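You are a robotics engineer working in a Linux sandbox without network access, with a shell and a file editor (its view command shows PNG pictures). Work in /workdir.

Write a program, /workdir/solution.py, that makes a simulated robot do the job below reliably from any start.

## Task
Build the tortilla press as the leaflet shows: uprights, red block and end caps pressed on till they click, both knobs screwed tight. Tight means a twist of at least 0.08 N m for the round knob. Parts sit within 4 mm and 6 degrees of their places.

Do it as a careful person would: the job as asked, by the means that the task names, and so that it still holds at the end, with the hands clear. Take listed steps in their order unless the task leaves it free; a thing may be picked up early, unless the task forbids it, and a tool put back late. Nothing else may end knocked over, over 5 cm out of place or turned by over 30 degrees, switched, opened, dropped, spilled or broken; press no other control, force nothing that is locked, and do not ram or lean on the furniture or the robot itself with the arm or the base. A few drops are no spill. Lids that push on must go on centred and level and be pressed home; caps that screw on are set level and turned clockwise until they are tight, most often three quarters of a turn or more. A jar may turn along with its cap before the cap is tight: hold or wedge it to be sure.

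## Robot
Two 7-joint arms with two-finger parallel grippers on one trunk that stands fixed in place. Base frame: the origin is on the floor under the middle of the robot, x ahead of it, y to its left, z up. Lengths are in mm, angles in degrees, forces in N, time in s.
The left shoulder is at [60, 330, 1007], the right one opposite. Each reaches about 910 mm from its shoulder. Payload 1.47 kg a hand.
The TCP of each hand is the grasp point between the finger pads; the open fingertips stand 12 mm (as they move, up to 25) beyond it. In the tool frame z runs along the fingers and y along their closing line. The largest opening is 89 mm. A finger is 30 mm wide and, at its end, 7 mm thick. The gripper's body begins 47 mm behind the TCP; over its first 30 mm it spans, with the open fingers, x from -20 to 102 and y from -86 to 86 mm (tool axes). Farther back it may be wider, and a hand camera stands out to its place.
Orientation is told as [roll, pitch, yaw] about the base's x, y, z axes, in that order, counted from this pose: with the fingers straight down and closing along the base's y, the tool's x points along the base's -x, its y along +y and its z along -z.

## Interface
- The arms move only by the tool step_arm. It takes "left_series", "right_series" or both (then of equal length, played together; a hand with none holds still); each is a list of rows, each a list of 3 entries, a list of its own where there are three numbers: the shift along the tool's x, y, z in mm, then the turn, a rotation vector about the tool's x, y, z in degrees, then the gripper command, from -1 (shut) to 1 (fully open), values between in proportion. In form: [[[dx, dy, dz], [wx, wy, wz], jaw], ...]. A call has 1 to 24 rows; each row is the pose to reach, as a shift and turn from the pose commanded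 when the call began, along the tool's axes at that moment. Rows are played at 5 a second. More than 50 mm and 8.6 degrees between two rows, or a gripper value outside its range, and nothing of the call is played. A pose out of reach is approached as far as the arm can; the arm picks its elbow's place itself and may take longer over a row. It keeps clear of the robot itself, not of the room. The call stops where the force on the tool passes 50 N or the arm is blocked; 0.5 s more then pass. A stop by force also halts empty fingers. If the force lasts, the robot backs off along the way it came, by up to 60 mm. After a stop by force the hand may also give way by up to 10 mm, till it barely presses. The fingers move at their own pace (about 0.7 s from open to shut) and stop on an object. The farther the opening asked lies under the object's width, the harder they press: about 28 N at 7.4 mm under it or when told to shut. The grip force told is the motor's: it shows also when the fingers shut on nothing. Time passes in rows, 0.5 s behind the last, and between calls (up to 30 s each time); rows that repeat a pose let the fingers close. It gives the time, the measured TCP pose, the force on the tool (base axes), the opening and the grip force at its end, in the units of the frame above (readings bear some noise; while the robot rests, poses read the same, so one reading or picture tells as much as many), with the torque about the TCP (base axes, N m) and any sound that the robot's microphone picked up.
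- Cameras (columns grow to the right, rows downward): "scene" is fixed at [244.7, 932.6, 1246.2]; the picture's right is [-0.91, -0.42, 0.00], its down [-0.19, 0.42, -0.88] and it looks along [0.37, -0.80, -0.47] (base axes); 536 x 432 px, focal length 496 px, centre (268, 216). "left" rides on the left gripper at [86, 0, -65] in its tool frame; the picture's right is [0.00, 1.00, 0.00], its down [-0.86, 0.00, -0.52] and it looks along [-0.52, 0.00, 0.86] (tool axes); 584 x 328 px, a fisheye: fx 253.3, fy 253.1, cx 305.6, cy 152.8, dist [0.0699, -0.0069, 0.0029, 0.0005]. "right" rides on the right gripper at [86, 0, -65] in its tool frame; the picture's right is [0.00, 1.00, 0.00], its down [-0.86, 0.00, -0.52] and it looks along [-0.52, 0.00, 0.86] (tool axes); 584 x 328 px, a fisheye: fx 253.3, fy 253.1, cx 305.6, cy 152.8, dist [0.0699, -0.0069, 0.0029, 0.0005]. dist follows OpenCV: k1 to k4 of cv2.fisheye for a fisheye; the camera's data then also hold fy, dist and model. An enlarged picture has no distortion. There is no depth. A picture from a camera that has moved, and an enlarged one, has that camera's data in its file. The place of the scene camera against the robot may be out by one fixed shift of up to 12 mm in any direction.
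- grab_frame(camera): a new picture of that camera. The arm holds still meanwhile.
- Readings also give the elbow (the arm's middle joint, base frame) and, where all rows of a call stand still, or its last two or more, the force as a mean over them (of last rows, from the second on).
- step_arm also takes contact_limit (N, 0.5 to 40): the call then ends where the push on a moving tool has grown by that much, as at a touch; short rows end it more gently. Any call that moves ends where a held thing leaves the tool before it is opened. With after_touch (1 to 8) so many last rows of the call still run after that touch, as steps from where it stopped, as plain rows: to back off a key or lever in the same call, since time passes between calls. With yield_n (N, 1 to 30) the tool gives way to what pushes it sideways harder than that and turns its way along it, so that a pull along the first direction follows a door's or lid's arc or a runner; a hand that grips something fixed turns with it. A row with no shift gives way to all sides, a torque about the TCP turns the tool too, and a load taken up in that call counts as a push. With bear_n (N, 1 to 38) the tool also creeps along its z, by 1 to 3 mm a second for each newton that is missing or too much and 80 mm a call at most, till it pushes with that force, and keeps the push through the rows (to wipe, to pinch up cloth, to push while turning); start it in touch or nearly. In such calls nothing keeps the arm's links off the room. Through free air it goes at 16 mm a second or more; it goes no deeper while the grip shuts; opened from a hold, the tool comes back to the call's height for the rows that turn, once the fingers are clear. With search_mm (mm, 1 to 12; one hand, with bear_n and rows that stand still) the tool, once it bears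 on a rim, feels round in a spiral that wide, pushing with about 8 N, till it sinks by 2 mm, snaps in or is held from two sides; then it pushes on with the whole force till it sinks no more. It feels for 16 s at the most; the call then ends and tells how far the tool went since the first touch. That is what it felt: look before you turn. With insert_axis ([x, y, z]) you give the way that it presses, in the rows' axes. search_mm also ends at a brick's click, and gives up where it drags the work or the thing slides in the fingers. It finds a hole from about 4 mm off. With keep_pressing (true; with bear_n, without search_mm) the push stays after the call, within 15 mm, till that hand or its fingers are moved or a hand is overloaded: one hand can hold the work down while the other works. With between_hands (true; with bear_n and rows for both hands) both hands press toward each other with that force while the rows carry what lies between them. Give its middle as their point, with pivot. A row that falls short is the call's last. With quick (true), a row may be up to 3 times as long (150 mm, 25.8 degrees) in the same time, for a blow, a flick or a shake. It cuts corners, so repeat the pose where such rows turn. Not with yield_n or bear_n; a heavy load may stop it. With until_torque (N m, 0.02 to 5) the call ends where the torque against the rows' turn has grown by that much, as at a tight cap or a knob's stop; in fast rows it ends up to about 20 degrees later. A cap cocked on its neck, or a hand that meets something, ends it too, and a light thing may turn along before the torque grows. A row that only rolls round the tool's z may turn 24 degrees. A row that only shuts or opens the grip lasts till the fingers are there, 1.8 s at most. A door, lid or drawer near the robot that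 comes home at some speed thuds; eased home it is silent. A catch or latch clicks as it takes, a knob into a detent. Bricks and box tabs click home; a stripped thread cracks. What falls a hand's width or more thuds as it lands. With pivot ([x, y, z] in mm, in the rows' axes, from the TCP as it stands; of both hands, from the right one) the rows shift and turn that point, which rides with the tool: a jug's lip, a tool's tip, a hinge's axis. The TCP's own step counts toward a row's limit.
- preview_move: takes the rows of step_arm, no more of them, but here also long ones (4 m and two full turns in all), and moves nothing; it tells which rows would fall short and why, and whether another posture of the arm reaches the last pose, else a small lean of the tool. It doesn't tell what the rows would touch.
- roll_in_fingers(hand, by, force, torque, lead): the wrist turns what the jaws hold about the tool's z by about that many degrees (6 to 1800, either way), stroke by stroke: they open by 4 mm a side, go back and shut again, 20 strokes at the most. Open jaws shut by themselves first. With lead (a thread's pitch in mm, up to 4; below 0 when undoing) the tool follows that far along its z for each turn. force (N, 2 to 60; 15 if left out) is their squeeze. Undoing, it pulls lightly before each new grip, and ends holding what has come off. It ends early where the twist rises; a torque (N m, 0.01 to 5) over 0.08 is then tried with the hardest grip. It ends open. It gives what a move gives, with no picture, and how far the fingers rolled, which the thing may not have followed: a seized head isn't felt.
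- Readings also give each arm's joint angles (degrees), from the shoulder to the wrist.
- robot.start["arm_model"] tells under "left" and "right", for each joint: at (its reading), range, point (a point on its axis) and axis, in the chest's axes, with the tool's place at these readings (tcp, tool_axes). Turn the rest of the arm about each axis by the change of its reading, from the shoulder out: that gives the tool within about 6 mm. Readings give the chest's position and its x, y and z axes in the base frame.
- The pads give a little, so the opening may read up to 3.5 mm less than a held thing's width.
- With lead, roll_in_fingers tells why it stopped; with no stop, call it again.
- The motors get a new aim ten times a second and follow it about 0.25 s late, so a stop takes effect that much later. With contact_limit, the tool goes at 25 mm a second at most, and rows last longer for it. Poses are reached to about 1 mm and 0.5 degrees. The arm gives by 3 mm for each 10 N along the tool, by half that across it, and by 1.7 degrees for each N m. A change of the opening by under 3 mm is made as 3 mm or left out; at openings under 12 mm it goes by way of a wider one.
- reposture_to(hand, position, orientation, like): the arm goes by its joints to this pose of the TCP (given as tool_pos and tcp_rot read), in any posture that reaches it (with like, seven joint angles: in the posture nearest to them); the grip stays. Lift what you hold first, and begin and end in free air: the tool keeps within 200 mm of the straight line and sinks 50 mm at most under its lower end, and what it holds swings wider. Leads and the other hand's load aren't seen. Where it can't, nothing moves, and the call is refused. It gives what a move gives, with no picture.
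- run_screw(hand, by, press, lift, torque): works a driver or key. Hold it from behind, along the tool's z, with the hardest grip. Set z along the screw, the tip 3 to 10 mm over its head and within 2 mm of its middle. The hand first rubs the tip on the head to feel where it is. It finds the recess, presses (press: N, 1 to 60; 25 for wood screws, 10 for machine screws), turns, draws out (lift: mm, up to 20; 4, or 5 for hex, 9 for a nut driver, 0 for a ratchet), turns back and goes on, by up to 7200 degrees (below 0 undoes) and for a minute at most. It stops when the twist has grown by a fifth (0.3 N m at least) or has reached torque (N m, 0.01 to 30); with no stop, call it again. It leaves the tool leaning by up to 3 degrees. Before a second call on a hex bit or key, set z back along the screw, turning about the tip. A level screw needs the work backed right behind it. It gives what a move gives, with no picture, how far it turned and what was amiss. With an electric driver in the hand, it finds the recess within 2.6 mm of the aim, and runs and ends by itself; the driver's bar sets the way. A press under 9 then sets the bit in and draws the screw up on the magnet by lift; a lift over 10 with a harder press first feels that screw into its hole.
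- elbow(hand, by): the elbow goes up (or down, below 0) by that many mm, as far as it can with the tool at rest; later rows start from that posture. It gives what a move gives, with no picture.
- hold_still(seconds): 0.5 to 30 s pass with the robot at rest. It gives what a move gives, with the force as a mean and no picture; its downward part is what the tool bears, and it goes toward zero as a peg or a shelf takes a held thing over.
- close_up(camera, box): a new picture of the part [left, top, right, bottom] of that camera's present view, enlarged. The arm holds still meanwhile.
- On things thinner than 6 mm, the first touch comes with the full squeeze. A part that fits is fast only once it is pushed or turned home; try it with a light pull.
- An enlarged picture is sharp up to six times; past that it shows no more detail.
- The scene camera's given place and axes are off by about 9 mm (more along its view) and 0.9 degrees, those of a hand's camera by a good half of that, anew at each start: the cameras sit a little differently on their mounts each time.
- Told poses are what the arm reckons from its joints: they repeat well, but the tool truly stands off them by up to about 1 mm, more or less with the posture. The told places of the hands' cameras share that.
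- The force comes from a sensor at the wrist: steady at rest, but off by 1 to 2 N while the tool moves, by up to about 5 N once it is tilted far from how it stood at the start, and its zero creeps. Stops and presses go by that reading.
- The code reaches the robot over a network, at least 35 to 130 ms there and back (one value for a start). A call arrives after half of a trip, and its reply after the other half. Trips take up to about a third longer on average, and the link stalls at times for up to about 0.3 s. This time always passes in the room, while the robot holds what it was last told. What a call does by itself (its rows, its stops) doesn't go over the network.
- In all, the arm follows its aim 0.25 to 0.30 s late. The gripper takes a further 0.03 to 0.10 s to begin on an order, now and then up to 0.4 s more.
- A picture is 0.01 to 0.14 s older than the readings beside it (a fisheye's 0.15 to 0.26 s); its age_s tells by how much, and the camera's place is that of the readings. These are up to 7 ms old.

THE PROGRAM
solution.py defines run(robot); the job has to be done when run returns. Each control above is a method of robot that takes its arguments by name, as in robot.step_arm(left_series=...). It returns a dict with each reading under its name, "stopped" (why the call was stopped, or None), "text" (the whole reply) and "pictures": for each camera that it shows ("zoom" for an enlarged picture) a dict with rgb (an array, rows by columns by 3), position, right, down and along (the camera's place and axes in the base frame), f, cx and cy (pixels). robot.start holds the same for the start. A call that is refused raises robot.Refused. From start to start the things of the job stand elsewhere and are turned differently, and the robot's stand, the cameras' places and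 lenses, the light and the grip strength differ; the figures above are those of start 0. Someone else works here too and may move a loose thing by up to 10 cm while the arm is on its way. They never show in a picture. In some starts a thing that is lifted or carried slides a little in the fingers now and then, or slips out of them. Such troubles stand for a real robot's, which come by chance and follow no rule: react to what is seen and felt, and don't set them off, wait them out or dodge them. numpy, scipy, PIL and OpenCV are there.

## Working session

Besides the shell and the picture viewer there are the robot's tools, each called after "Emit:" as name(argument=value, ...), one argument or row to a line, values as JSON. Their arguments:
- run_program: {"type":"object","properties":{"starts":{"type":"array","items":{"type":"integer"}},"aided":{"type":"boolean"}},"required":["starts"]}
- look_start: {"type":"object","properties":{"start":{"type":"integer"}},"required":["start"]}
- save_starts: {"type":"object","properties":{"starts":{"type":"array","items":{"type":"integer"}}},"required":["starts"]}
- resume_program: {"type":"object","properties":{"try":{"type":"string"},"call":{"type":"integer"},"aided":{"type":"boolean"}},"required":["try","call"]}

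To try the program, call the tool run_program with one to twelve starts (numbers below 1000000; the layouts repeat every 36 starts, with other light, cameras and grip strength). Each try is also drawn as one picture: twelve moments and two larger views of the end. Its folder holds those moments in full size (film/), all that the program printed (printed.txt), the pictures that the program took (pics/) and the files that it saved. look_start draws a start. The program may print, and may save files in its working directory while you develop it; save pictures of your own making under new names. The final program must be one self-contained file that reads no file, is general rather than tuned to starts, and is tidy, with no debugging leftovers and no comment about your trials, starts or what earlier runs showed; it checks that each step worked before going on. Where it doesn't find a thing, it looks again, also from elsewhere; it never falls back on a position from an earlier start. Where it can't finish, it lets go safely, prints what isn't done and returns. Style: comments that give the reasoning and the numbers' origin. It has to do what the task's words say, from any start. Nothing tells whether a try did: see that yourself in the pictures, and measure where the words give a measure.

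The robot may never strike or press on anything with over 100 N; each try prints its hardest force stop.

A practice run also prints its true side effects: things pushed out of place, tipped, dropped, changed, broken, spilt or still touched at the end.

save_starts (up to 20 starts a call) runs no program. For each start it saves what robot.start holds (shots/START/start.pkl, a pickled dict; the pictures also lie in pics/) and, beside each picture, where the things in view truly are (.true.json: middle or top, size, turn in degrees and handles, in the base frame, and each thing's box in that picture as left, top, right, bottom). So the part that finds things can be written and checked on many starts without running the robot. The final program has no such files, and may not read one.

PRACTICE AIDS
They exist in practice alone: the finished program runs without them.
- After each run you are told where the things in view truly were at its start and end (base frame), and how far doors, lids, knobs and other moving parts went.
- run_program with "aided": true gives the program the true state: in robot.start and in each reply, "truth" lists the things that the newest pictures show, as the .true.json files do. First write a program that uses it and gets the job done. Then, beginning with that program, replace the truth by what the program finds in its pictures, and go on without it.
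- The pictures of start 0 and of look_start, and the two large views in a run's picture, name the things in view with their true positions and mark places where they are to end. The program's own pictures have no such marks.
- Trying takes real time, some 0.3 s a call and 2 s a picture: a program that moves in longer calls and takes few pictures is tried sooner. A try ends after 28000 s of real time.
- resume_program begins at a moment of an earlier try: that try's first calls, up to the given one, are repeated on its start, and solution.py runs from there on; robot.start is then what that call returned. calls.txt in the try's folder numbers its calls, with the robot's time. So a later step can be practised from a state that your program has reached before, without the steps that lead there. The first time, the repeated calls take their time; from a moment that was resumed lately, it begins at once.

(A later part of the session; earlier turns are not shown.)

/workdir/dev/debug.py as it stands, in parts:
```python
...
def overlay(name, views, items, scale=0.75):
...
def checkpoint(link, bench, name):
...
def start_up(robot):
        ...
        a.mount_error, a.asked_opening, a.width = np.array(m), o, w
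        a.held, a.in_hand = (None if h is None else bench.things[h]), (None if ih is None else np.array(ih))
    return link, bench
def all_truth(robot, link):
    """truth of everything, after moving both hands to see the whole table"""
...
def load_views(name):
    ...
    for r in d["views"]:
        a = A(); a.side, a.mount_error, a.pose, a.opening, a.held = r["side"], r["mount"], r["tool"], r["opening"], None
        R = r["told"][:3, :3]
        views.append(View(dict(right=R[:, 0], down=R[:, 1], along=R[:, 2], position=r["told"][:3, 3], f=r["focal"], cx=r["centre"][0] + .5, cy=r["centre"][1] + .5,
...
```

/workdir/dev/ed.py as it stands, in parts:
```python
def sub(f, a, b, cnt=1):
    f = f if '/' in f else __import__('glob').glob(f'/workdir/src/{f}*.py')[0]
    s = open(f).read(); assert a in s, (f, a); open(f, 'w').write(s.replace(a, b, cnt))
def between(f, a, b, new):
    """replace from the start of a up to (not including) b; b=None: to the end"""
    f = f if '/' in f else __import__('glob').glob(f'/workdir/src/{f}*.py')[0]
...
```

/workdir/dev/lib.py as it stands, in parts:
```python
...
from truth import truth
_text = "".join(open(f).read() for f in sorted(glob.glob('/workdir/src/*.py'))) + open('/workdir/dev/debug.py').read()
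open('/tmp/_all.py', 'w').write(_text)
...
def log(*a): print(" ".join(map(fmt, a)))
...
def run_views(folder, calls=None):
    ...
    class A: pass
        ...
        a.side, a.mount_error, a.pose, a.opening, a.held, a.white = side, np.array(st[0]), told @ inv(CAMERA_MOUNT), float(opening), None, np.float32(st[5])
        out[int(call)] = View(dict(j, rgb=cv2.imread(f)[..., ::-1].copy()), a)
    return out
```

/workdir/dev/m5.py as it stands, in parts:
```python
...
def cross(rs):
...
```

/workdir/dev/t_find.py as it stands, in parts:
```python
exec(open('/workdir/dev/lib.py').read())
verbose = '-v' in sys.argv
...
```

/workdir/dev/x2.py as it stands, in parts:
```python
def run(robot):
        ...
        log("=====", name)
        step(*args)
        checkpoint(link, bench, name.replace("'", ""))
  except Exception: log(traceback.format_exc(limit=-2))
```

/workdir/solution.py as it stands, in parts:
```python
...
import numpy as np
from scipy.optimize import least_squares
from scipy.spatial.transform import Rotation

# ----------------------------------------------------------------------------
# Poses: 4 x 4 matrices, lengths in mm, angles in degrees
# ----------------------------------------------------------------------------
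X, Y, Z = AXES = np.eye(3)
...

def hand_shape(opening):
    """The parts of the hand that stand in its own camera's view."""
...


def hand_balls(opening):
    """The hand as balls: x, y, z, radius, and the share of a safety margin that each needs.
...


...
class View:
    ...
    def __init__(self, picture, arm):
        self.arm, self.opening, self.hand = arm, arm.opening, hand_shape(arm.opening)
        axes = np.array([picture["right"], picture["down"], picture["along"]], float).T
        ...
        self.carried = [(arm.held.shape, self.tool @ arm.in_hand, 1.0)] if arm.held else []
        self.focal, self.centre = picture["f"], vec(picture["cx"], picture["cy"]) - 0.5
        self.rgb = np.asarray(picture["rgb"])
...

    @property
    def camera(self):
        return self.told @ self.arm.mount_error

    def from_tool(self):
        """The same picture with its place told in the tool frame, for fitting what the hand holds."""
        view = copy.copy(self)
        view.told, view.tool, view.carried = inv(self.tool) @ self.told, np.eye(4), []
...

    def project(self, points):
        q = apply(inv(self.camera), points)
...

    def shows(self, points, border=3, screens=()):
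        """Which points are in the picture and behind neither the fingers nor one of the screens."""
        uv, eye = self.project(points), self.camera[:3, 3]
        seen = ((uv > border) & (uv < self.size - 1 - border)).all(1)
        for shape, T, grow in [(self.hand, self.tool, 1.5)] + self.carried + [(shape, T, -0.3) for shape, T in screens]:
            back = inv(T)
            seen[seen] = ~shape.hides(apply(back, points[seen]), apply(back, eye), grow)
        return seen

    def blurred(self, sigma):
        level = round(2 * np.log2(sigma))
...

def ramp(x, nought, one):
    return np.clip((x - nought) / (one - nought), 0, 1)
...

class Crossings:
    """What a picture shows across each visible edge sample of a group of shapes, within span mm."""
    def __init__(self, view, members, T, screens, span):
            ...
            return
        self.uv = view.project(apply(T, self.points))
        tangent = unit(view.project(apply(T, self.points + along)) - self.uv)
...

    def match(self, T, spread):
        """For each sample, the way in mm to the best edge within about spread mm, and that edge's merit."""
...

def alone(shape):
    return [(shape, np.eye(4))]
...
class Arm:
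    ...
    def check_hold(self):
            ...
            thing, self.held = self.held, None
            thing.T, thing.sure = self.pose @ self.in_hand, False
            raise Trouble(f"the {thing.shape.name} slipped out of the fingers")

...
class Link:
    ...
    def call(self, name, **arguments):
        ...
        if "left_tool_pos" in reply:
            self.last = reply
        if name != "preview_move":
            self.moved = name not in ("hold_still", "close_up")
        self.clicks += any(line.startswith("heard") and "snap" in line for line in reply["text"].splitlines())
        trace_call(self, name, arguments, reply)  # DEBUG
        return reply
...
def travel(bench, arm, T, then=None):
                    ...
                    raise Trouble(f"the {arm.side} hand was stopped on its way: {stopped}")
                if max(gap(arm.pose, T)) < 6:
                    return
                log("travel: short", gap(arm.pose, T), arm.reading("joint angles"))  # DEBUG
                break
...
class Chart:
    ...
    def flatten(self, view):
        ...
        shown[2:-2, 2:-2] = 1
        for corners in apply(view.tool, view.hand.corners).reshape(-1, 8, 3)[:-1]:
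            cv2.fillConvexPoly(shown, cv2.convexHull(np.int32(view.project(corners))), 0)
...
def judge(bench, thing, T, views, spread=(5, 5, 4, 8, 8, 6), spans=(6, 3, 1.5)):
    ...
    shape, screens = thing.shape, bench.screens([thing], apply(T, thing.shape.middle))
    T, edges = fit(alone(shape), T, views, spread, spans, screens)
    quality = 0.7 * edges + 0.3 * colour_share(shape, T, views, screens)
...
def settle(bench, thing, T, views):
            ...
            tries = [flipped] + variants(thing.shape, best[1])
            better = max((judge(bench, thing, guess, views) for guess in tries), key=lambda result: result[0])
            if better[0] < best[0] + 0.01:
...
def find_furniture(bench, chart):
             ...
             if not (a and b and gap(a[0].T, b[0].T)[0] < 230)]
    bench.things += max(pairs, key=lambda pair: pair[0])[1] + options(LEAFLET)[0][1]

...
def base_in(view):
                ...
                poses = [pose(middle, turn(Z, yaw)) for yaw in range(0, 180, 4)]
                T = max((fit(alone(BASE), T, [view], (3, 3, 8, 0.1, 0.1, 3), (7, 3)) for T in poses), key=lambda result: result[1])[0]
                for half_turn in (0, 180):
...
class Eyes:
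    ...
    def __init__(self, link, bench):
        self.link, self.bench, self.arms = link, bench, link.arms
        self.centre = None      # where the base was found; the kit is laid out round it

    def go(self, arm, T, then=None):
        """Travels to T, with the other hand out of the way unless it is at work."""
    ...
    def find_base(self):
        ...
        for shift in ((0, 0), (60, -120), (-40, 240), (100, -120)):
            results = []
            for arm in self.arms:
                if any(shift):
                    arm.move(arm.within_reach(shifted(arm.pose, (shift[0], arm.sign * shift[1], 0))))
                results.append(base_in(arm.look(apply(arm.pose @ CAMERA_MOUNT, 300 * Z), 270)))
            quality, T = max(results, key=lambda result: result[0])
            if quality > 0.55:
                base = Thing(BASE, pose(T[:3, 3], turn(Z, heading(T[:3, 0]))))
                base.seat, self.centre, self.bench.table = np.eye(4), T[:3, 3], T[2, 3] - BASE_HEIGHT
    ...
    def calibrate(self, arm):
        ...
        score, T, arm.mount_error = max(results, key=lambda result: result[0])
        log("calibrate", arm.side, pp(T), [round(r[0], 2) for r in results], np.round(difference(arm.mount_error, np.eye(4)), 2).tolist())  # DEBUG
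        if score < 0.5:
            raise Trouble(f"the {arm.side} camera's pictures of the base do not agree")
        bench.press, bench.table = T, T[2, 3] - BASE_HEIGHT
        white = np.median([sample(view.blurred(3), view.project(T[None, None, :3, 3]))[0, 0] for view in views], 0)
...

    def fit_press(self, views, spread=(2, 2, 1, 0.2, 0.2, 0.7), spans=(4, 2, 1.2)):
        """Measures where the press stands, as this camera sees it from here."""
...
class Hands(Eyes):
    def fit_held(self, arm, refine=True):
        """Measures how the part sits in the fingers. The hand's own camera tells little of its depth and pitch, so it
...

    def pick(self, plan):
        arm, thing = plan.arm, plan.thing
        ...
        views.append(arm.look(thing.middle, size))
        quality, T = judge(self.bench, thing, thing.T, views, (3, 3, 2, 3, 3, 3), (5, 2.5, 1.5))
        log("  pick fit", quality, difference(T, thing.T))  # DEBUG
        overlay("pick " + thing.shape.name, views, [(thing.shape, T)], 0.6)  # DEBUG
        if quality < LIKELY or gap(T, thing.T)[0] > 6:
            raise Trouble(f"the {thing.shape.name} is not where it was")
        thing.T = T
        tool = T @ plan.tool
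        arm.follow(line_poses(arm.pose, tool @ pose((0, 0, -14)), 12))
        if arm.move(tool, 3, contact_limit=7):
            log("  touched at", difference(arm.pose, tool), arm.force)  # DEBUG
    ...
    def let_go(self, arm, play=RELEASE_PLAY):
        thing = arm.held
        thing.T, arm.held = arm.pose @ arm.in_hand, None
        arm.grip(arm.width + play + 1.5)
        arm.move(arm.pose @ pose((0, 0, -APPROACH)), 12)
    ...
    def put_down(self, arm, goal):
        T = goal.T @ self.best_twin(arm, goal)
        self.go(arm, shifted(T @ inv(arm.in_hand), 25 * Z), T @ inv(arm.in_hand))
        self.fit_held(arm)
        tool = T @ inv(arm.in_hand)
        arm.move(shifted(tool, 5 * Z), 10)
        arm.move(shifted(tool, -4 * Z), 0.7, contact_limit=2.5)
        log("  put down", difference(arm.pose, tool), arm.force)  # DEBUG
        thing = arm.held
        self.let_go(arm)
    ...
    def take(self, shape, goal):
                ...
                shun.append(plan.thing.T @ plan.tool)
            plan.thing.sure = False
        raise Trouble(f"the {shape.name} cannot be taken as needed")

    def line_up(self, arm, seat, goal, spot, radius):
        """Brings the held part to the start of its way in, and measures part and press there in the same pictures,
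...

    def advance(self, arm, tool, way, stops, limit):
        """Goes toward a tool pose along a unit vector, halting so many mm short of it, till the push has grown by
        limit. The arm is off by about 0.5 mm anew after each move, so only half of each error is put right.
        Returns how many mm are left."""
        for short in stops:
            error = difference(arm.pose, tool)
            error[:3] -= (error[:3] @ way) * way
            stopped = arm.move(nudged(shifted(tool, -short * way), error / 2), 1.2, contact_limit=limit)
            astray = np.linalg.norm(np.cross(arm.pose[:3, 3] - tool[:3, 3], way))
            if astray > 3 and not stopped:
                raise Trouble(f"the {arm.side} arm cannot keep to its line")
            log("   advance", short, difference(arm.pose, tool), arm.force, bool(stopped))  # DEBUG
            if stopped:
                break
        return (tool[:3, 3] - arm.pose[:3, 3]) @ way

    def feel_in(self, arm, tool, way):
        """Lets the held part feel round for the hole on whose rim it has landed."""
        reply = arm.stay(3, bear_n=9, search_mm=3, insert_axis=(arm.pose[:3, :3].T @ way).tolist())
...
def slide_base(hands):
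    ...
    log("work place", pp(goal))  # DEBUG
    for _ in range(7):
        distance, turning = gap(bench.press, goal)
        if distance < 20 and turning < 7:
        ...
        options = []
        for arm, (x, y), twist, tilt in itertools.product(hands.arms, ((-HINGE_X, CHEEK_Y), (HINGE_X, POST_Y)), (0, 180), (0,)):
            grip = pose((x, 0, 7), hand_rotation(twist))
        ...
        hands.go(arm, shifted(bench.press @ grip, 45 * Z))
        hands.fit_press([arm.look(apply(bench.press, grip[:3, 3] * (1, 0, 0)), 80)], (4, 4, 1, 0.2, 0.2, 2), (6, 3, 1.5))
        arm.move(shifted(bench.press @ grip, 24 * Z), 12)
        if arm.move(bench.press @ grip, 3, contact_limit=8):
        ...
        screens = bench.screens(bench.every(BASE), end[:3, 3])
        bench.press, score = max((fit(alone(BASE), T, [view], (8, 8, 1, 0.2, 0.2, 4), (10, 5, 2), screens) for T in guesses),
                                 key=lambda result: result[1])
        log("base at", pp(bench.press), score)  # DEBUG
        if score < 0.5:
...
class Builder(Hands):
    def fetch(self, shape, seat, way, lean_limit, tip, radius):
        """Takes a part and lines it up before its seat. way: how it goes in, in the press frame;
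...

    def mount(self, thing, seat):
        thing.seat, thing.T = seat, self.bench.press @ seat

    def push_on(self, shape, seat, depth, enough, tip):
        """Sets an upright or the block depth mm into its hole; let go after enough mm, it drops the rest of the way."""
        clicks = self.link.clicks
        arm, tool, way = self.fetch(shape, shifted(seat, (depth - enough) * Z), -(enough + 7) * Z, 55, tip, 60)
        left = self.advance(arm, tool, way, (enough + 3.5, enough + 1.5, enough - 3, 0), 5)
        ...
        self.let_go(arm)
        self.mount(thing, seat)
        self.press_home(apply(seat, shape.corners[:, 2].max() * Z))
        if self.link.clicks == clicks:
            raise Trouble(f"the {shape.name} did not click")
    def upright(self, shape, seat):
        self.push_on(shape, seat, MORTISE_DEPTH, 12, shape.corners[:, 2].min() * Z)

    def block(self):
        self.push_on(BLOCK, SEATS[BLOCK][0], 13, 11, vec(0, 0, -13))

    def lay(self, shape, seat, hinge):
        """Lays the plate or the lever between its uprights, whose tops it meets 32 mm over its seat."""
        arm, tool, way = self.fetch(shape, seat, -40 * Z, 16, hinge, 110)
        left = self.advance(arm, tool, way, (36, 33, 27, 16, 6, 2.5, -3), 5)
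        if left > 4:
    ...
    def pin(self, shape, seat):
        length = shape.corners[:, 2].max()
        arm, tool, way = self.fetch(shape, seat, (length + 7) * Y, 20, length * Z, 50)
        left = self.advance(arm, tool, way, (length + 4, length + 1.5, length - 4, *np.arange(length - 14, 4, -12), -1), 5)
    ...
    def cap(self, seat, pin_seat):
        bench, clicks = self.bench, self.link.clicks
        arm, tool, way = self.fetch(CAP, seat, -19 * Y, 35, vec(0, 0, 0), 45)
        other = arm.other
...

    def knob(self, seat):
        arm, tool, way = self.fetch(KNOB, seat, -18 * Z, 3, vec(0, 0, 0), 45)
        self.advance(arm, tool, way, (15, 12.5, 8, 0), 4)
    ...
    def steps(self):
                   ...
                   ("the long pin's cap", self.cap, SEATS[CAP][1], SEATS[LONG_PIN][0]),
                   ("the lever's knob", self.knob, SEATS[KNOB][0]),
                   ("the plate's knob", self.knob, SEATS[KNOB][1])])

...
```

View /tmp/m.jpg

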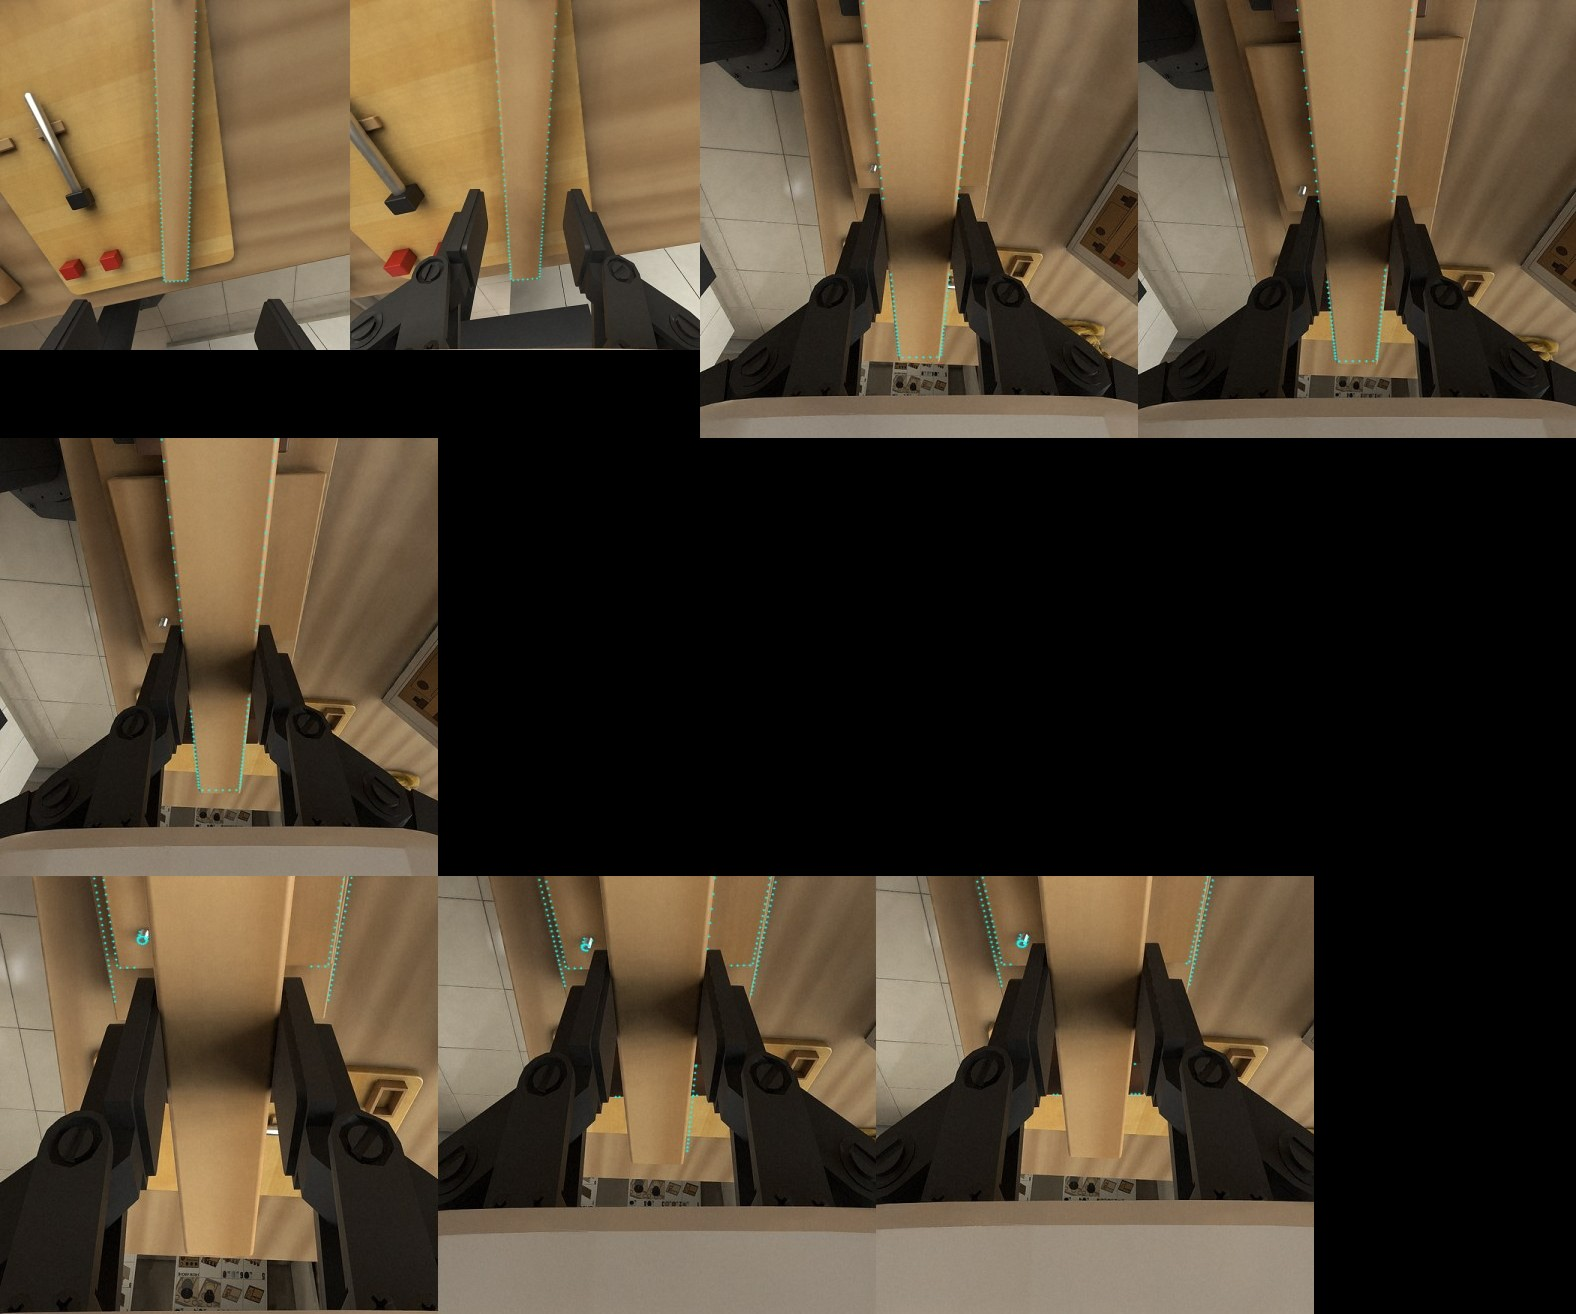

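```bash
cd /workdir
cat > /tmp/e1.py <<'EOF'
exec(open('/workdir/dev/ed.py').read())
sub('a', "from scipy.optimize import least_squares\n", "from scipy.linalg import block_diag\nfrom scipy.optimize import least_squares\n")
between('c', "def hand_shape(opening):", "def hand_balls", '''def hand_shape(opening, whole=False):
    """The parts of the hand that stand in its own camera's view; or the whole of it, with camera and wrist."""
    s, half, tip = Shape("hand"), opening / 2, tip_reach(opening)
    for side in (-1, 1):
        for x, y0, y1, z0, z1 in ((15, 0, 7, -40, 0), (8, 7, 13, -45, -7), (14, 3, 20, -75, -39), (12, 15, 45, -75, -48)):
            low, high = sorted((side * (half + y0), side * (half + y1)))
            s.box((-x, low, tip + z0), (x, high, tip + z1), weight=0)
    s.box((-25, -55, -150), (28, 55, -46), weight=0)
    if whole:
        s.box((70, -18, -95), (110, 18, -52), weight=0)
        s.box((-55, -20, -150), (80, 20, -88), weight=0)
        s.box((-42, -42, -330), (42, 42, -150), weight=0)
    return s.done()


''')
between('d', "        self.arm, self.opening, self.hand = ", "        self.focal, self.centre", '''        self.arm, self.opening = arm, arm.opening  # DEBUG
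        self.arm, self.tool = arm, arm.pose
        self.hands = [(hand_shape(arm.opening), arm.pose), (hand_shape(arm.other.opening, True), arm.other.pose)]
        axes = np.array([picture["right"], picture["down"], picture["along"]], float).T
        self.camera = pose(picture["position"], Rotation.from_matrix(axes).as_matrix()) @ arm.mount_error
        self.told = self.camera @ inv(arm.mount_error)  # DEBUG
''')
between('d', "    @property\n    def camera(self):", "    def project(", "")
between('d', "    def shows(self", "    def blurred", '''    def shows(self, points, border=3, screens=()):
        """Which points are in the picture and behind neither a hand nor one of the screens."""
        uv, eye = self.project(points), self.camera[:3, 3]
        seen = ((uv > border) & (uv < self.size - 1 - border)).all(1)
        seen[seen] = in_sight(points[seen], eye, self.hands, 1.5) & in_sight(points[seen], eye, screens)
        return seen

''')
sub('d', "def ramp(x, nought, one):", '''def in_sight(points, eye, screens, grow=-0.3):
    """Which points have none of the screens, each a shape and its pose, between them and the eye."""
    seen = np.ones(len(points), bool)
    for shape, T in screens:
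        back = inv(T)
        seen[seen] = ~shape.hides(apply(back, points[seen]), apply(back, eye), grow)
    return seen


def ramp(x, nought, one):''')
between('d', "class Crossings:", "        self.uv = view.project", '''class Body:
    """A rigid group of (shape, place) that is to be fitted. Its pose T may be off by spread: three lengths
    and three angles, along and about the given axes. screens: what may stand before it."""

    def __init__(self, members, T, spread, screens=(), axes=AXES):
        self.members, self.start, self.T, self.screens = members, T, T, list(screens)
        both = block_diag(axes, axes)
        self.prior = both @ np.diag(1 / np.square(spread)) @ both.T
        self.score = 0.0    # the share of its visible edges that were found, 0 to 1

    def edges(self, eye):
        """What an eye sees of its edges, in its own frame: points, directions, weights, kinds and second normals."""
        placed, columns = [(shape, self.T @ place) for shape, place in self.members], []
        for k, (shape, place) in enumerate(self.members):
            points, along, weight, kind, inward = shape.edges(apply(inv(placed[k][1]), eye))
            seen = in_sight(apply(placed[k][1], points), eye, self.screens + placed[:k] + placed[k + 1:])
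            R = place[:3, :3].T
            columns.append([c[seen] for c in (apply(place, points), along @ R, weight, kind, inward @ R)])
        return [np.concatenate(c) for c in zip(*columns)]

    def doubt(self, eye, hand, origin, radius):
        """The covariance of its pose at the origin that a picture of the edges round there would leave.
        Faults of the shapes do not average out, so a picture is taken as 12 readings of 0.3 mm."""
        points, along, weight = self.edges(eye)[:3]
        points, along = apply(self.T, points), along @ self.T[:3, :3].T
        weight = weight * (np.linalg.norm(np.cross(points - origin, unit(eye - origin)), axis=1) < radius)
        weight *= in_sight(points, eye, [hand], 1.5)
        across = unit(np.cross(along, eye - points))
        J = np.c_[across, np.radians(np.cross(points - origin, across))]
        return np.linalg.inv(J.T @ (J * weight[:, None]) * 12 / max(weight.sum(), 40) / 0.3 ** 2 + np.eye(6) / 100)


class Crossings:
    """What a picture shows across each visible edge sample of a body, within span mm."""

    def __init__(self, view, body, span):
        self.view, self.body, T = view, body, body.T
        columns = body.edges(view.camera[:3, 3])
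        seen = view.shows(apply(T, columns[0]), 4)
        self.points, along, self.weight, kind, inward = (c[seen] for c in columns)
        if not len(self.points):
            return
        self.scale = view.focal / max(np.median(apply(inv(view.camera) @ T, self.points)[:, 2]), 60)
        step = max(1.0, span * self.scale / 9)
        count = min(9, np.ceil(span * self.scale) + 2)
        self.steps = step * np.arange(-count, count + 1)
''')
between('d', "    def match(self, T, spread):", "def alone(", '''    def match(self, spread):
        """For each sample, the way in mm to the best edge within about spread mm, and that edge's merit."""
        now = ((self.view.project(apply(self.body.T, self.points)) - self.uv) * self.normal).sum(1)
        ways = (self.peaks - now[:, None]) / self.scale
        merit = self.merit * np.exp(-0.5 * (ways / max(spread, 1 / self.scale)) ** 2)
        rows, best = np.arange(len(now)), merit.argmax(1)
        return ways[rows, best], merit[rows, best]

    def slopes(self):
        """How each sample moves across its edge with a nudge of the body, and with one of the camera."""
        camera, T = self.view.camera, self.body.T
        world = apply(T, self.points)
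        q = apply(inv(camera), world)
        g = np.c_[self.normal, -(self.normal * q[:, :2]).sum(1) / q[:, 2]] * self.view.focal / self.scale / q[:, 2:]
        outer = g @ camera[:3, :3].T
        return np.c_[outer, np.radians(np.cross(world - T[:3, 3], outer))], -np.c_[g, np.radians(np.cross(q, g))]


def fit_all(bodies, views, spans, shaky=(), shake=()):
    """Moves the bodies till their edges lie on those in the views, looking within ever smaller spans.
    shaky: lists of views whose camera is off its told pose by the same, up to about shake; it is moved too.
    Returns those moves, in the cameras' axes."""
    priors = [body.prior for body in bodies] + [np.diag(1 / np.square(shake)) for _ in shaky]
    moves = [np.eye(4) for _ in shaky]
    for span in spans:
        sets = [Crossings(view, body, span) for body in bodies for view in views]
        sets = [c for c in sets if len(c.points) > 5]
        for share in (0.6, 0.45, 0.3, 0.3):
            H = block_diag(*priors)
            b = -H @ np.ravel([difference(body.T, body.start) for body in bodies] + [difference(T, np.eye(4)) for T in moves])
            for c in sets:
                way, merit = c.match(share * span)
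                # Errors of neighbouring samples go together: a picture is worth about 40 readings of 0.25 mm.
                w = c.weight * merit / (1 + (way / (0.3 * span)) ** 2) * min(1, 40 / c.weight.sum()) / 0.25 ** 2
                by_body, by_camera = c.slopes()
                J = np.hstack([by_body * (c.body is body) for body in bodies] + [by_camera * (c.view in group) for group in shaky])
                H, b = H + J.T @ (J * w[:, None]), b + J.T @ (w * way)
            steps = np.linalg.solve(H, b).reshape(-1, 6)
            for body, step in zip(bodies, steps):
                body.T = nudged(body.T, step)
            for k, step in enumerate(steps[len(bodies):]):
                moves[k] = moves[k] @ nudged(np.eye(4), step)
                for view in shaky[k]:
                    view.camera = view.camera @ nudged(np.eye(4), step)
    for body in bodies:
        own = [c for c in sets if c.body is body]
        body.score = sum(c.weight @ c.match(0.5 * spans[-1])[1] for c in own) / max(sum(c.weight.sum() for c in own), 1)
    return moves


def fit(members, T, views, spread, spans=(6, 3, 1.5), screens=()):
    """Fits one body. Returns its score and its pose."""
    body = Body(members, T, spread, screens)
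    fit_all([body], views, spans)
    return body.score, body.T


def best_of(results):
    return max(results, key=lambda result: result[0])


''')
sub('e', """            self.last = reply
""", """            self.last = reply
            for arm in self.arms:
                if arm.held:
                    arm.held.T = arm.pose @ arm.in_hand
""")
sub('e', "            thing.T, thing.sure = self.pose @ self.in_hand, False\n", "            thing.sure = False\n")
sub('h', "        for corners in apply(view.tool, view.hand.corners).reshape(-1, 8, 3)[:-1]:", "        for corners in apply(view.tool, view.hands[0][0].corners).reshape(-1, 8, 3)[:-1]:")
sub('h', "    T, edges = fit(alone(shape)", "    edges, T = fit(alone(shape)")
sub('h', "            better = max((judge(bench, thing, guess, views) for guess in tries), key=lambda result: result[0])", "            better = best_of(judge(bench, thing, guess, views) for guess in tries)")
sub('h', "    bench.things += max(pairs, key=lambda pair: pair[0])[1]", "    bench.things += best_of(pairs)[1]")
between('h', "                T = max((fit(alone(BASE)", None, '''                T = best_of(fit(alone(BASE), T, [view], (3, 3, 8, 0.1, 0.1, 3), (7, 3)) for T in poses)[1]
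                ends = [T, T @ pose(rotation=turn(Z, 180))]
                best = best_of([best] + [fit(alone(BASE), T, [view], (3, 3, 8, 1, 1, 2), (5, 2.5)) for T in ends])
    return best
''')
sub('j', """        bench.press, score = max((fit(alone(BASE), T, [view], (8, 8, 1, 0.2, 0.2, 4), (10, 5, 2), screens) for T in guesses),
                                 key=lambda result: result[1])
""", """        score, bench.press = best_of(fit(alone(BASE), T, [view], (8, 8, 1, 0.2, 0.2, 4), (10, 5, 2), screens) for T in guesses)
""")
sub('j', """        if score < 0.5:
            raise Trouble("the base is not where it was dragged to")
""", """        if score < 0.5:
            hands.find_press()
""")
sub('j', """        hands.fit_press([arm.look(apply(bench.press, grip[:3, 3] * (1, 0, 0)), 80)], (4, 4, 1, 0.2, 0.2, 2), (6, 3, 1.5))
""", """        if not hands.fit_press([arm.look(apply(bench.press, grip[:3, 3] * (1, 0, 0)), 80)]):
            hands.find_press()
            continue
""")
sub('j', "        for arm, (x, y), twist, tilt in itertools.product(hands.arms, ((-HINGE_X, CHEEK_Y), (HINGE_X, POST_Y)), (0, 180), (0,)):",
 "        for arm, (x, y), twist in itertools.product(hands.arms, ((-HINGE_X, CHEEK_Y), (HINGE_X, POST_Y)), (0, 180)):")
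sub('j', "    for _ in range(7):\n", "    for _ in range(9):\n")
# travel: unwind when a pick would start from a wound-up posture
sub('f', """                if max(gap(arm.pose, T)) < 6:
                    return
""", """                if max(gap(arm.pose, T)) < 6 and not (further and arm.contorted and not arm.held and not unwound):
                    return
""")
sub('f', """    @property
    def press(self):""", """    @property
    def frame(self):
        \"\"\"The base and the uprights in it: they stand rigidly together, while the other parts have play.\"\"\"
        return [thing for thing in self.mounted if thing.shape in (BASE, CHEEK, POST)]

    @property
    def press(self):""")
sub('i', "            quality, T = max(results, key=lambda result: result[0])\n            if quality > 0.55:", "            quality, T = best_of(results)\n            if quality > 0.55:")
sub('i', "            quality, T = max(results, key=lambda result: result[0])\n", "            quality, T = best_of(results)\n")
between('i', "        results = []\n        for half_turn", "        log(\"calibrate\"", '''        results = []
        for half_turn in (0, 180):      # its ends differ only in the spacing of the mortises
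            base = Body(alone(BASE), bench.press @ pose(rotation=turn(Z, half_turn)), (20, 20, 10, 0.1, 0.1, 5))
            copies = [copy.copy(view) for view in views]
            error, = fit_all([base], copies, (20, 10, 5, 2.5, 1.5), [copies], (5, 5, 12, 1, 1, 1))
            results.append((base.score, base.T, arm.mount_error @ error))
        score, T, arm.mount_error = best_of(results)
''')
between('i', "    def fit_press(", "\n\n# ------", '''    def group(self, things, spread):
        """Mounted things as one body, in the press frame."""
        level = pose(self.bench.press[:3, 3], turn(Z, heading(self.bench.press[:3, 0])))
        return Body([(thing.shape, thing.seat) for thing in things], level, spread, self.bench.screens(things, level[:3, 3]))

    def fit_press(self, views):
        """Measures where the press stands, as this camera sees it from here. Tells whether it was seen."""
        frame = self.group(self.bench.frame, (3, 3, 1.5, 0.2, 0.2, 1.5))
        fit_all([frame], views, (6, 3, 1.5))
        log("  press", difference(frame.T, self.bench.press), frame.score)  # DEBUG
        if frame.score > 0.4:
            self.bench.press = frame.T
        return frame.score > 0.4

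    def find_press(self):
        """Searches for the press round its last place, in case it has been moved."""
        bench = self.bench
        yaw, members = heading(bench.press[:3, 0]), [(thing.shape, thing.seat) for thing in bench.mounted]
        for slant, aside in ((0, 60), (25, 130)):
            chart = self.scan([bench.press[:2, 3] + (0, y) for y in (aside, -aside)], slant)
            guesses = [bench.press] + [T for _, T in chart.guesses(BASE, Z, [bench.table], 6, (yaw - 60, yaw + 60))]
            score, T = best_of(fit(members, T, chart.views, (8, 8, 1, 0.2, 0.2, 5), (10, 5, 2)) for T in guesses)
            log("find press", score, difference(T, bench.press))  # DEBUG
            if score > 0.45:
                bench.press = T
                return
        raise Trouble("the base is nowhere to be seen")
''')
between('i', "    def fit_held(", "    def pick(", "")
sub('i', """        quality, T = judge(self.bench, thing, thing.T, views, (3, 3, 2, 3, 3, 3), (5, 2.5, 1.5))
""", """        quality, T = judge(self.bench, thing, thing.T, views, (3, 3, 2, 3, 3, 3), (5, 2.5, 1.5))
        # Highlights on rounded edges feign a tilt of some degrees, so lying flat is given the benefit of the doubt.
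        up = max(thing.shape.rests, key=lambda up: T[2, :3] @ up)
        if angle(T[:3, :3] @ up, Z) < 9:
            level = pose(T[:3, 3], aligning(T[:3, :3] @ up, Z) @ T[:3, :3])
            flat = judge(self.bench, thing, level, views, (2, 2, 2, 0.1, 0.1, 2), (4, 2.5, 1.5))
            log("  flat", flat[0], quality, difference(T, flat[1]))  # DEBUG
            quality, T = flat if flat[0] > quality - 0.04 else (quality, T)
""")
sub('i', """        thing = arm.held
        thing.T, arm.held = arm.pose @ arm.in_hand, None
""", """        arm.held = None
""")
between('i', "        self.go(arm, shifted(T @ inv(arm.in_hand), 25 * Z)", "        log(\"  put down\"", '''        tool = T @ inv(arm.in_hand)
        self.go(arm, shifted(tool, 25 * Z), tool)
        if not arm.move(shifted(tool, 4 * Z), 2, contact_limit=3):
            arm.move(shifted(tool, -4 * Z), 0.7, contact_limit=2.5)
''')
between('i', "    def line_up(", "    def advance(", '''    def held_body(self, arm, slide=(0, 0, 0)):
        """The held part as a body. It can slide along the pads and turn on them: x, z and the angle."""
        pads = pose((0, 0, tip_reach(arm.width) - 8))
        T = arm.pose @ pads @ pose((slide[0], 0, slide[1]), turn(Y, slide[2]))
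        return Body([(arm.held.shape, inv(pads) @ arm.in_hand)], T, (2, 0.5, 2, 0.6, 3, 0.6),
                    self.bench.screens([arm.held], T[:3, 3]), T[:3, :3])

    def watch(self, arm, hosts, seat, tool, spot, radius):
        """Takes the other hand to where its camera best adds to what this hand's own will see of the held part
        and the hosts, with the tool at a pose. Sides that have been tried for this seat count less."""
        bodies = [self.held_body(arm), self.group(hosts, (1, 1, 1, 1, 1, 1))]
        bodies[0].T = tool @ inv(arm.pose) @ bodies[0].T
        bodies[1].screens = self.bench.screens(hosts + [arm.held], spot) + [(arm.held.shape, tool @ arm.in_hand)]

        def knowledge(eye, whole):
            hand = (hand_shape(arm.width, whole), tool)
            return np.linalg.inv(sum(body.doubt(eye, hand, spot, radius) for body in bodies))

        own, options = np.eye(6) / 9 + knowledge(apply(tool, CAMERA_MOUNT[:3, 3]), False), []
        distance = 200 + radius
        for bearing, slant in itertools.product(range(0, 360, 20), (50, 68)):
            cost, T = self.viewpoint(arm.other, spot, distance, bearing, slant)
            if cost < 12:
                doubt = np.diag(np.linalg.inv(own + knowledge(apply(T, CAMERA_MOUNT[:3, 3]), True)))
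                error = np.sqrt(doubt[:3].sum() + 0.15 * doubt[3:].sum())
                tried = sum(np.linalg.norm(T[:3, 3] - place) < 110 for place in self.watched)
                options.append((-error - 0.03 * cost - 0.3 * tried, T, error, cost, bearing, slant))
        for option in sorted(options, key=lambda option: -option[0])[:8:2]:
            log("  watch", option[2:], np.sqrt(np.diag(np.linalg.inv(own))))  # DEBUG
            try:
                arm.other.asked_opening = FULL_OPENING
                self.watched.append(option[1][:3, 3])
                return self.go(arm.other, option[1])
            except Trouble as trouble:
                log("TROUBLE", trouble)  # DEBUG
        raise Trouble(f"the {arm.other.side} camera cannot get a view")

    def compare(self, arm, hosts, spot, radius, first):
        """Measures the held part and the hosts together, in pictures from both hands that show both,
        so that the errors of cameras and arms cancel."""
        bench, shape = self.bench, arm.held.shape
        aside, own = arm.other.look(spot, radius), arm.look(spot, radius)
        part = self.held_body(arm)
        if first:   # it may have slid far on its way
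            tries = [self.held_body(arm, slide) for slide in itertools.product((0, -7, 7), (0, 7), (0, -12, 12))]
            for body in tries:
                fit_all([body], [aside], (6, 3, 1.5))
            slid = max(tries, key=lambda body: body.score)
            log("  slid", tries[0].score, slid.score, difference(slid.T, part.T))  # DEBUG
            part.T = part.start = (slid if slid.score > tries[0].score + 0.08 else tries[0]).T
        host = self.group(hosts, (1.5, 1.5, 1.5, 0.2, 0.2, 0.5) if hosts == bench.frame else (2, 2, 1.5, 0.5, 0.5, 2))
        moves = fit_all([part, host], [aside, own], (5, 2.5, 1.2), [[aside]], (1, 1, 1, 0.2, 0.2, 0.2))
        in_hand = inv(arm.pose) @ part.T @ part.members[0][1]
        log("  compare", difference(in_hand, arm.in_hand), part.score, "host", difference(host.T, host.start), host.score, "cam", difference(moves[0], np.eye(4)))  # DEBUG
        overlay("compare " + shape.name, [aside, own], [(s, body.T @ p) for body in (part, host) for s, p in body.members])  # DEBUG
        if host.score < 0.35:
            raise Trouble("the press is not where it was")
        if part.score < 0.35:
            raise Trouble(f"the {shape.name} does not sit in the fingers as it should")
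        arm.in_hand = in_hand
        arm.held.T = arm.pose @ in_hand
        if hosts == bench.frame:
            bench.press = host.T
        return host.T

    def line_up(self, arm, hosts, seat, way, lean_limit, tip, radius):
        """Brings the held part to the start of its way in. Returns the tool's pose for the part at its seat."""
        frame = self.bench.press
        seat = seat @ self.best_twin(arm, Goal(frame @ seat, frame[:3, :3] @ way, lean_limit))

        def tool(back=0):
            return frame @ shifted(seat, -back * way) @ inv(arm.in_hand)

        def spot():
            return apply(frame, apply(seat, tip) - way + 4 * unit(way))

        # It is first checked from 45 mm higher, where neither a slide nor a moved press does harm.
        self.go(arm, arm.within_reach(shifted(tool(1), 45 * Z)), tool())
        arm.busy = True
        self.watch(arm, hosts, seat, tool(1), spot(), radius)
        frame = self.compare(arm, hosts, spot() + 25 * Z, radius + 25, True)
        for _ in range(3):
            before = tool()
            travel(self.bench, arm, tool(1), tool())
            frame = self.compare(arm, hosts, spot(), radius, False)
            if max(gap(tool(), before)) < 1.5:
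                break
        park(self.bench, arm.other)
        arm.busy = False
        return tool()

''')
between('i', "    def advance(", "    def feel_in(", '''    def advance(self, arm, tool, way, stops, limit):
        """Goes toward a tool pose along a unit vector, halting so many mm short of it, till the push has grown by
        limit. The arm is off by about 0.5 mm anew after each move, so only half of each error is put right.
        Returns how many mm are left."""
        idle = arm.force
        for short in stops:
            error = difference(arm.pose, tool)
            error[:3] -= (error[:3] @ way) * way
            # While the tool moves, the sensor is off by up to 2 N.
            stopped = arm.move(nudged(shifted(tool, -short * way), error / 2), 1.2, contact_limit=max(limit, 3))
            log("   advance", short, inv(pose(rotation=self.bench.press[:3, :3]))[:3, :3] @ difference(arm.pose, tool)[:3], difference(arm.pose, tool)[3:], arm.force - idle, bool(stopped))  # DEBUG
            if stopped or (idle - arm.force) @ way > limit:
                break
            if np.linalg.norm(np.cross(arm.pose[:3, 3] - tool[:3, 3], way)) > 3:
                raise Trouble(f"the {arm.side} arm cannot keep to its line")
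        return (tool[:3, 3] - arm.pose[:3, 3]) @ way

''')
sub('i', "        self.centre = None      # where the base was found; the kit is laid out round it\n", "        self.centre = None      # where the base was found; the kit is laid out round it\n        self.watched = []       # from where the present step has been watched\n")
between('k', "    def fetch(", "    def mount(", '''    def fetch(self, shape, hosts, seat, way, lean_limit, tip, radius):
        """Takes a part and lines it up before its seat on the hosts. way: how it goes in, in the press frame;
        tip: its point that leads. Returns the arm, the tool's pose at the seat, and the way's direction."""
        press = self.bench.press
        holding = [arm for arm in self.arms if arm.held]
        arm = holding[0] if holding else self.take(shape, Goal(press @ seat, press[:3, :3] @ way, lean_limit, tip))
        checkpoint(self.link, self.bench, "taken " + shape.name)  # DEBUG
        tool = self.line_up(arm, hosts, seat, way, lean_limit, tip, radius)
        return arm, tool, self.bench.press[:3, :3] @ unit(way)

''')
sub('k', "    def push_on(self, shape, seat, depth, enough, tip):", "    def push_on(self, shape, hosts, seat, depth, enough, tip):")
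sub('k', "self.fetch(shape, shifted(seat, (depth - enough) * Z)", "self.fetch(shape, hosts, shifted(seat, (depth - enough) * Z)")
sub('k', "self.push_on(shape, seat, MORTISE", "self.push_on(shape, self.bench.frame, seat, MORTISE")
sub('k', "self.push_on(BLOCK, SEATS[BLOCK][0], 13", "plate, = self.bench.every(PLATE)\n        self.push_on(BLOCK, [plate], plate.seat @ SEATS[BLOCK][0], 13")
sub('k', "self.fetch(shape, seat, -40 * Z, 16, hinge, 110)", "self.fetch(shape, self.bench.frame, seat, -39 * Z, 16, hinge, 100)")
sub('k', "(36, 33, 27, 16, 6, 2.5, -3), 5)", "(36, 33, 30, 27, 16, 6, 2.5, -3), 2)")
sub('k', """        self.mount(thing, seat)

    def pin(""", """        self.mount(thing, found)

    def pin(""")
sub('k', "self.fetch(shape, seat, (length + 7) * Y, 20, length * Z, 50)", "self.fetch(shape, self.bench.frame, seat, (length + 7) * Y, 20, length * Z, 80)")
sub('k', "self.fetch(CAP, seat,", "self.fetch(CAP, bench.frame, seat,")
sub('k', """    def knob(self, seat):
        arm, tool, way = self.fetch(KNOB, seat, -18 * Z""", """    def knob(self, shape, seat):
        host, = self.bench.every(shape)
        seat = host.seat @ inv(SEATS[shape][0]) @ seat
        arm, tool, way = self.fetch(KNOB, [host], seat, -18 * Z""")
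sub('k', "self.knob, SEATS[KNOB][0]", "self.knob, LEVER, SEATS[KNOB][0]")
sub('k', "self.knob, SEATS[KNOB][1]", "self.knob, PLATE, SEATS[KNOB][1]")
sub('/workdir/dev/x2.py', "        step(*args)\n", "        hands.watched = []\n        step(*args)\n")
sub('/workdir/dev/debug.py', "a.side, a.mount_error, a.pose, a.opening, a.held = r[\"side\"], r[\"mount\"], r[\"tool\"], r[\"opening\"], None", "a.side, a.mount_error, a.pose, a.opening, a.held = r[\"side\"], r[\"mount\"], r[\"tool\"], r[\"opening\"], None\n        a.other = A(); a.other.opening, a.other.pose = 88, pose((0, 0, 3000))")
sub('/workdir/dev/debug.py', "        a.held, a.in_hand = (None if h is None else bench.things[h]), (None if ih is None else np.array(ih))\n", "        a.held, a.in_hand = (None if h is None else bench.things[h]), (None if ih is None else np.array(ih))\n        if a.held: a.held.T = a.pose @ a.in_hand\n")
sub('/workdir/dev/lib.py', "        out[int(call)] =", "        a.other = A(); a.other.opening, a.other.pose = 88, pose((0, 0, 3000))\n        out[int(call)] =")
EOF
python3 /tmp/e1.py && python3 dev/build.py dev/x2.py runs/018_start7/cp_0608_the_red_block.json && python3 -m pyflakes solution.py 2>&1 | head; cat dev/t_find.py
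```

```text
2234 lines
python3.13: No module named pyflakes
exec(open('/workdir/dev/lib.py').read())
verbose = '-v' in sys.argv
if not verbose: log = lambda *a: None
for n in [int(a) for a in sys.argv[1:] if a.isdigit()] or SURVEYS:
    views, d = load_views(SURVEYS[n]); t0 = time.time()
    bench = Bench(); base = Thing(BASE, d['press']); base.seat = np.eye(4); bench.things.append(base); bench.table = d['press'][2, 3] - 34
    b = d['press'][:3, 3]; sv = views[5:9] + views[13:17]
    chart = Chart(sv, b + (-300, -720, 0), b + (460, 640, 0), bench.table + 20)
    floors = bench.table + vec(0, 5, 10)
    find_furniture(bench, chart)
    for s, c in ((PLATE, 1), (LEVER, 1), (LONG_PIN, 1), (SHORT_PIN, 1), (POST, 2), (CHEEK, 2), (BLOCK, 1), (KNOB, 2), (CAP, 2)):
        search(bench, chart, s, c, floors)
    nn = len(bench.things); find_clutter(bench, chart)
    tr = bench_from_truth(truth(n)); out = []
    for t in bench.things[1:nn]:
        m = min(tr.every(t.shape), key=lambda o: np.linalg.norm(o.middle - t.middle))
        dist = np.linalg.norm(m.middle - t.middle); ang = angle(m.T[:3, 2], t.T[:3, 2]) if t.shape not in (LEVER, PLATE) else angle(m.T[:3, 0], t.T[:3, 0])
        if t.shape is LEAFLET: out.append(f"leaf dx {t.T[0,3]-b[0]:.0f} yaw {heading(t.T[:3,0]):.0f}")
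        elif dist > 4.5 or (ang > 12 and t.shape is not CAP): out.append(f"{t.shape.name} {getattr(t, 'quality', 0):.2f}" + f"!{dist:.0f}mm/{ang:.0f}")
    print(n, f"{time.time() - t0:.0f}s", nn, len(bench.things) - nn, "; ".join(out), flush=True)
    items = [(t.shape, t.T) for t in bench.things]
    overlay(f"/tmp/f{n}a.jpg", sv[:4], items); overlay(f"/tmp/f{n}b.jpg", sv[4:], items)
    if '-c' in sys.argv: print(np.round([t.T[:2,3] for t in bench.every(CLUTTER)]).astype(int).tolist())
```

Emit:
resume_program(
  try="018_start7",
  call=107,
)

```text
start 7: the program ran to its end; ended at 222 s after 57 calls; force stops 0; side effects: press lever is still touched; picture: runs/019_start7/film.png
truly, at the start (base frame, mm): press base middle [640.0, 4.0, 757.0], turned 75.0 degrees; press plate middle [707.0, 443.0, 769.0], turned -179.0 degrees; press lever middle [599.0, -425.0, 768.0], turned 166.0 degrees; long pin middle [643.0, -267.0, 760.0], turned -90.0 degrees; short pin middle [637.0, -321.0, 760.0], turned -90.0 degrees; short cheek middle [725.0, 322.0, 759.0], turned 148.0 degrees; short cheek middle [487.0, 255.0, 759.0], turned -108.0 degrees; tall post middle [833.0, -278.0, 755.0], turned 132.0 degrees; tall post middle [772.0, -201.0, 749.0], turned -105.0 degrees; pressure block middle [730.0, 248.0, 769.0], turned 0.0 degrees; red end cap middle [518.0, -267.0, 760.0], turned -90.0 degrees; red end cap middle [519.0, -321.0, 760.0], turned -90.0 degrees; round knob middle [480.0, 317.0, 766.0], turned -150.0 degrees; round knob middle [560.0, 474.0, 756.0], turned -70.0 degrees; press plate board middle [640.0, 335.0, 750.0], turned -90.0 degrees; press lever board middle [635.0, -355.0, 750.0], turned -90.0 degrees
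truly, at the end (base frame, mm): press base middle [567.0, -18.0, 757.0], turned -83.0 degrees; press plate middle [707.0, 443.0, 769.0], turned -179.0 degrees; press lever middle [567.0, -9.0, 936.0], turned -84.0 degrees; long pin middle [643.0, -267.0, 760.0], turned -90.0 degrees; short pin middle [637.0, -321.0, 760.0], turned -90.0 degrees; short cheek middle [725.0, 322.0, 759.0], turned 148.0 degrees; short cheek middle [487.0, 255.0, 759.0], turned -108.0 degrees; tall post middle [833.0, -278.0, 755.0], turned 132.0 degrees; tall post middle [772.0, -201.0, 749.0], turned -105.0 degrees; pressure block middle [730.0, 248.0, 769.0], turned 0.0 degrees; red end cap middle [518.0, -267.0, 760.0], turned -90.0 degrees; red end cap middle [519.0, -321.0, 760.0], turned -90.0 degrees; round knob middle [480.0, 317.0, 766.0], turned -150.0 degrees; round knob middle [560.0, 474.0, 756.0], turned -70.0 degrees; press plate board middle [640.0, 335.0, 750.0], turned -90.0 degrees; cork rest middle [730.0, 248.0, 758.0], turned -90.0 degrees
```

```bash
cd /workdir && head -3 runs/018_start7/calls.txt; tail -2 runs/018_start7/calls.txt; ls runs | tail -1; dev/lg 019 7 70
```

```text
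1 0.1 s close_up
2 1.1 s close_up
3 2.3 s preview_move
661 994.7 s step_arm
662 996.1 s step_arm
019_start7
===== the lever
unwind right [88 -33.4 -98.6 116.9 -26.1 51.7 135.7] False
inspect lever 2 0.75 [599.2 -425.4 763.6][1 0.1 165.8] (0.68 2.01)
plan lever right 1.31 [599.3 -424.9 788.2][179 -0.1 -14.2] 46.00 True
 flat 0.80 0.81 [1.5 0.1 0.6 2.5 0.3 0]
 pick fit 0.80 [-1.1 0.7 -3.2 1 -0.1 0]
 grip 30.00 30 [0.4 0 0.5 0.2 -0.1 0.1]
== checkpoint 634 taken lever t = 206.50
 watch (1.32 2.55 220 50) [2.9 2.5 1.6 1.3 1.7 2.6]
unwind left [-4.4 -30.2 -16.6 133.3 -8.4 75.9 -96.8] False
reposture refused [452.4 -155.6 1031.3][-180 15 -165] [55.6 25.8 0.8 74.3 -15 75.5 -105.5]
reposture refused [452.4 -155.6 1031.3][-180 15 -165] [55.6 25.8 0.8 74.3 -15 75.5 -105.5]
TROUBLE the left hand finds no way to its place
 watch (1.32 4.11 240 50) [2.9 2.5 1.6 1.3 1.7 2.6]
unwind left [22 -2.2 -4.1 103.7 -11.8 75.7 -101.2] False
reposture refused [452.4 -155.6 1031.3][-180 15 -165] [55.6 25.8 0.8 74.3 -15 75.5 -105.5]
reposture refused [452.4 -155.6 1031.3][-180 15 -165] [55.6 25.8 0.8 74.3 -15 75.5 -105.5]
TROUBLE the left hand finds no way to its place
 watch (1.41 1.43 200 50) [2.9 2.5 1.6 1.3 1.7 2.6]
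unwind left [21.8 -2.3 -4.2 103.9 -11.7 75.5 -101.2] False
reposture refused [447.9 -122 1031.3][180 15 180] [52.8 15.8 1 89.5 -13.5 66.3 -121.7]
reposture refused [447.9 -122 1031.3][-180 15 -180] [52.8 15.8 1 89.5 -13.5 66.3 -121.7]
TROUBLE the left hand finds no way to its place
 watch (1.42 4.26 220 68) [2.9 2.5 1.6 1.3 1.7 2.6]
unwind left [21.8 -2.4 -4.2 103.9 -11.7 75.5 -101.2] False
reposture refused [431.3 -161.3 1001.8][-180 15 -165] [57.4 24.3 0.8 81.2 -15.6 70.7 -102.2]
reposture refused [431.3 -161.3 1001.8][-180 15 -165] [57.4 24.3 0.8 81.2 -15.6 70.7 -102.2]
TROUBLE the left hand finds no way to its place
Traceback (most recent call last):
 File "solution.py", line 1820, in line_up
 self.watch(arm, hosts, seat, tool(1), spot(), radius)
 File "solution.py", line 1776, in watch
 raise Trouble(f"the {arm.other.side} camera cannot get a view")
<run_path>.Trouble: the left camera cannot get a view
```

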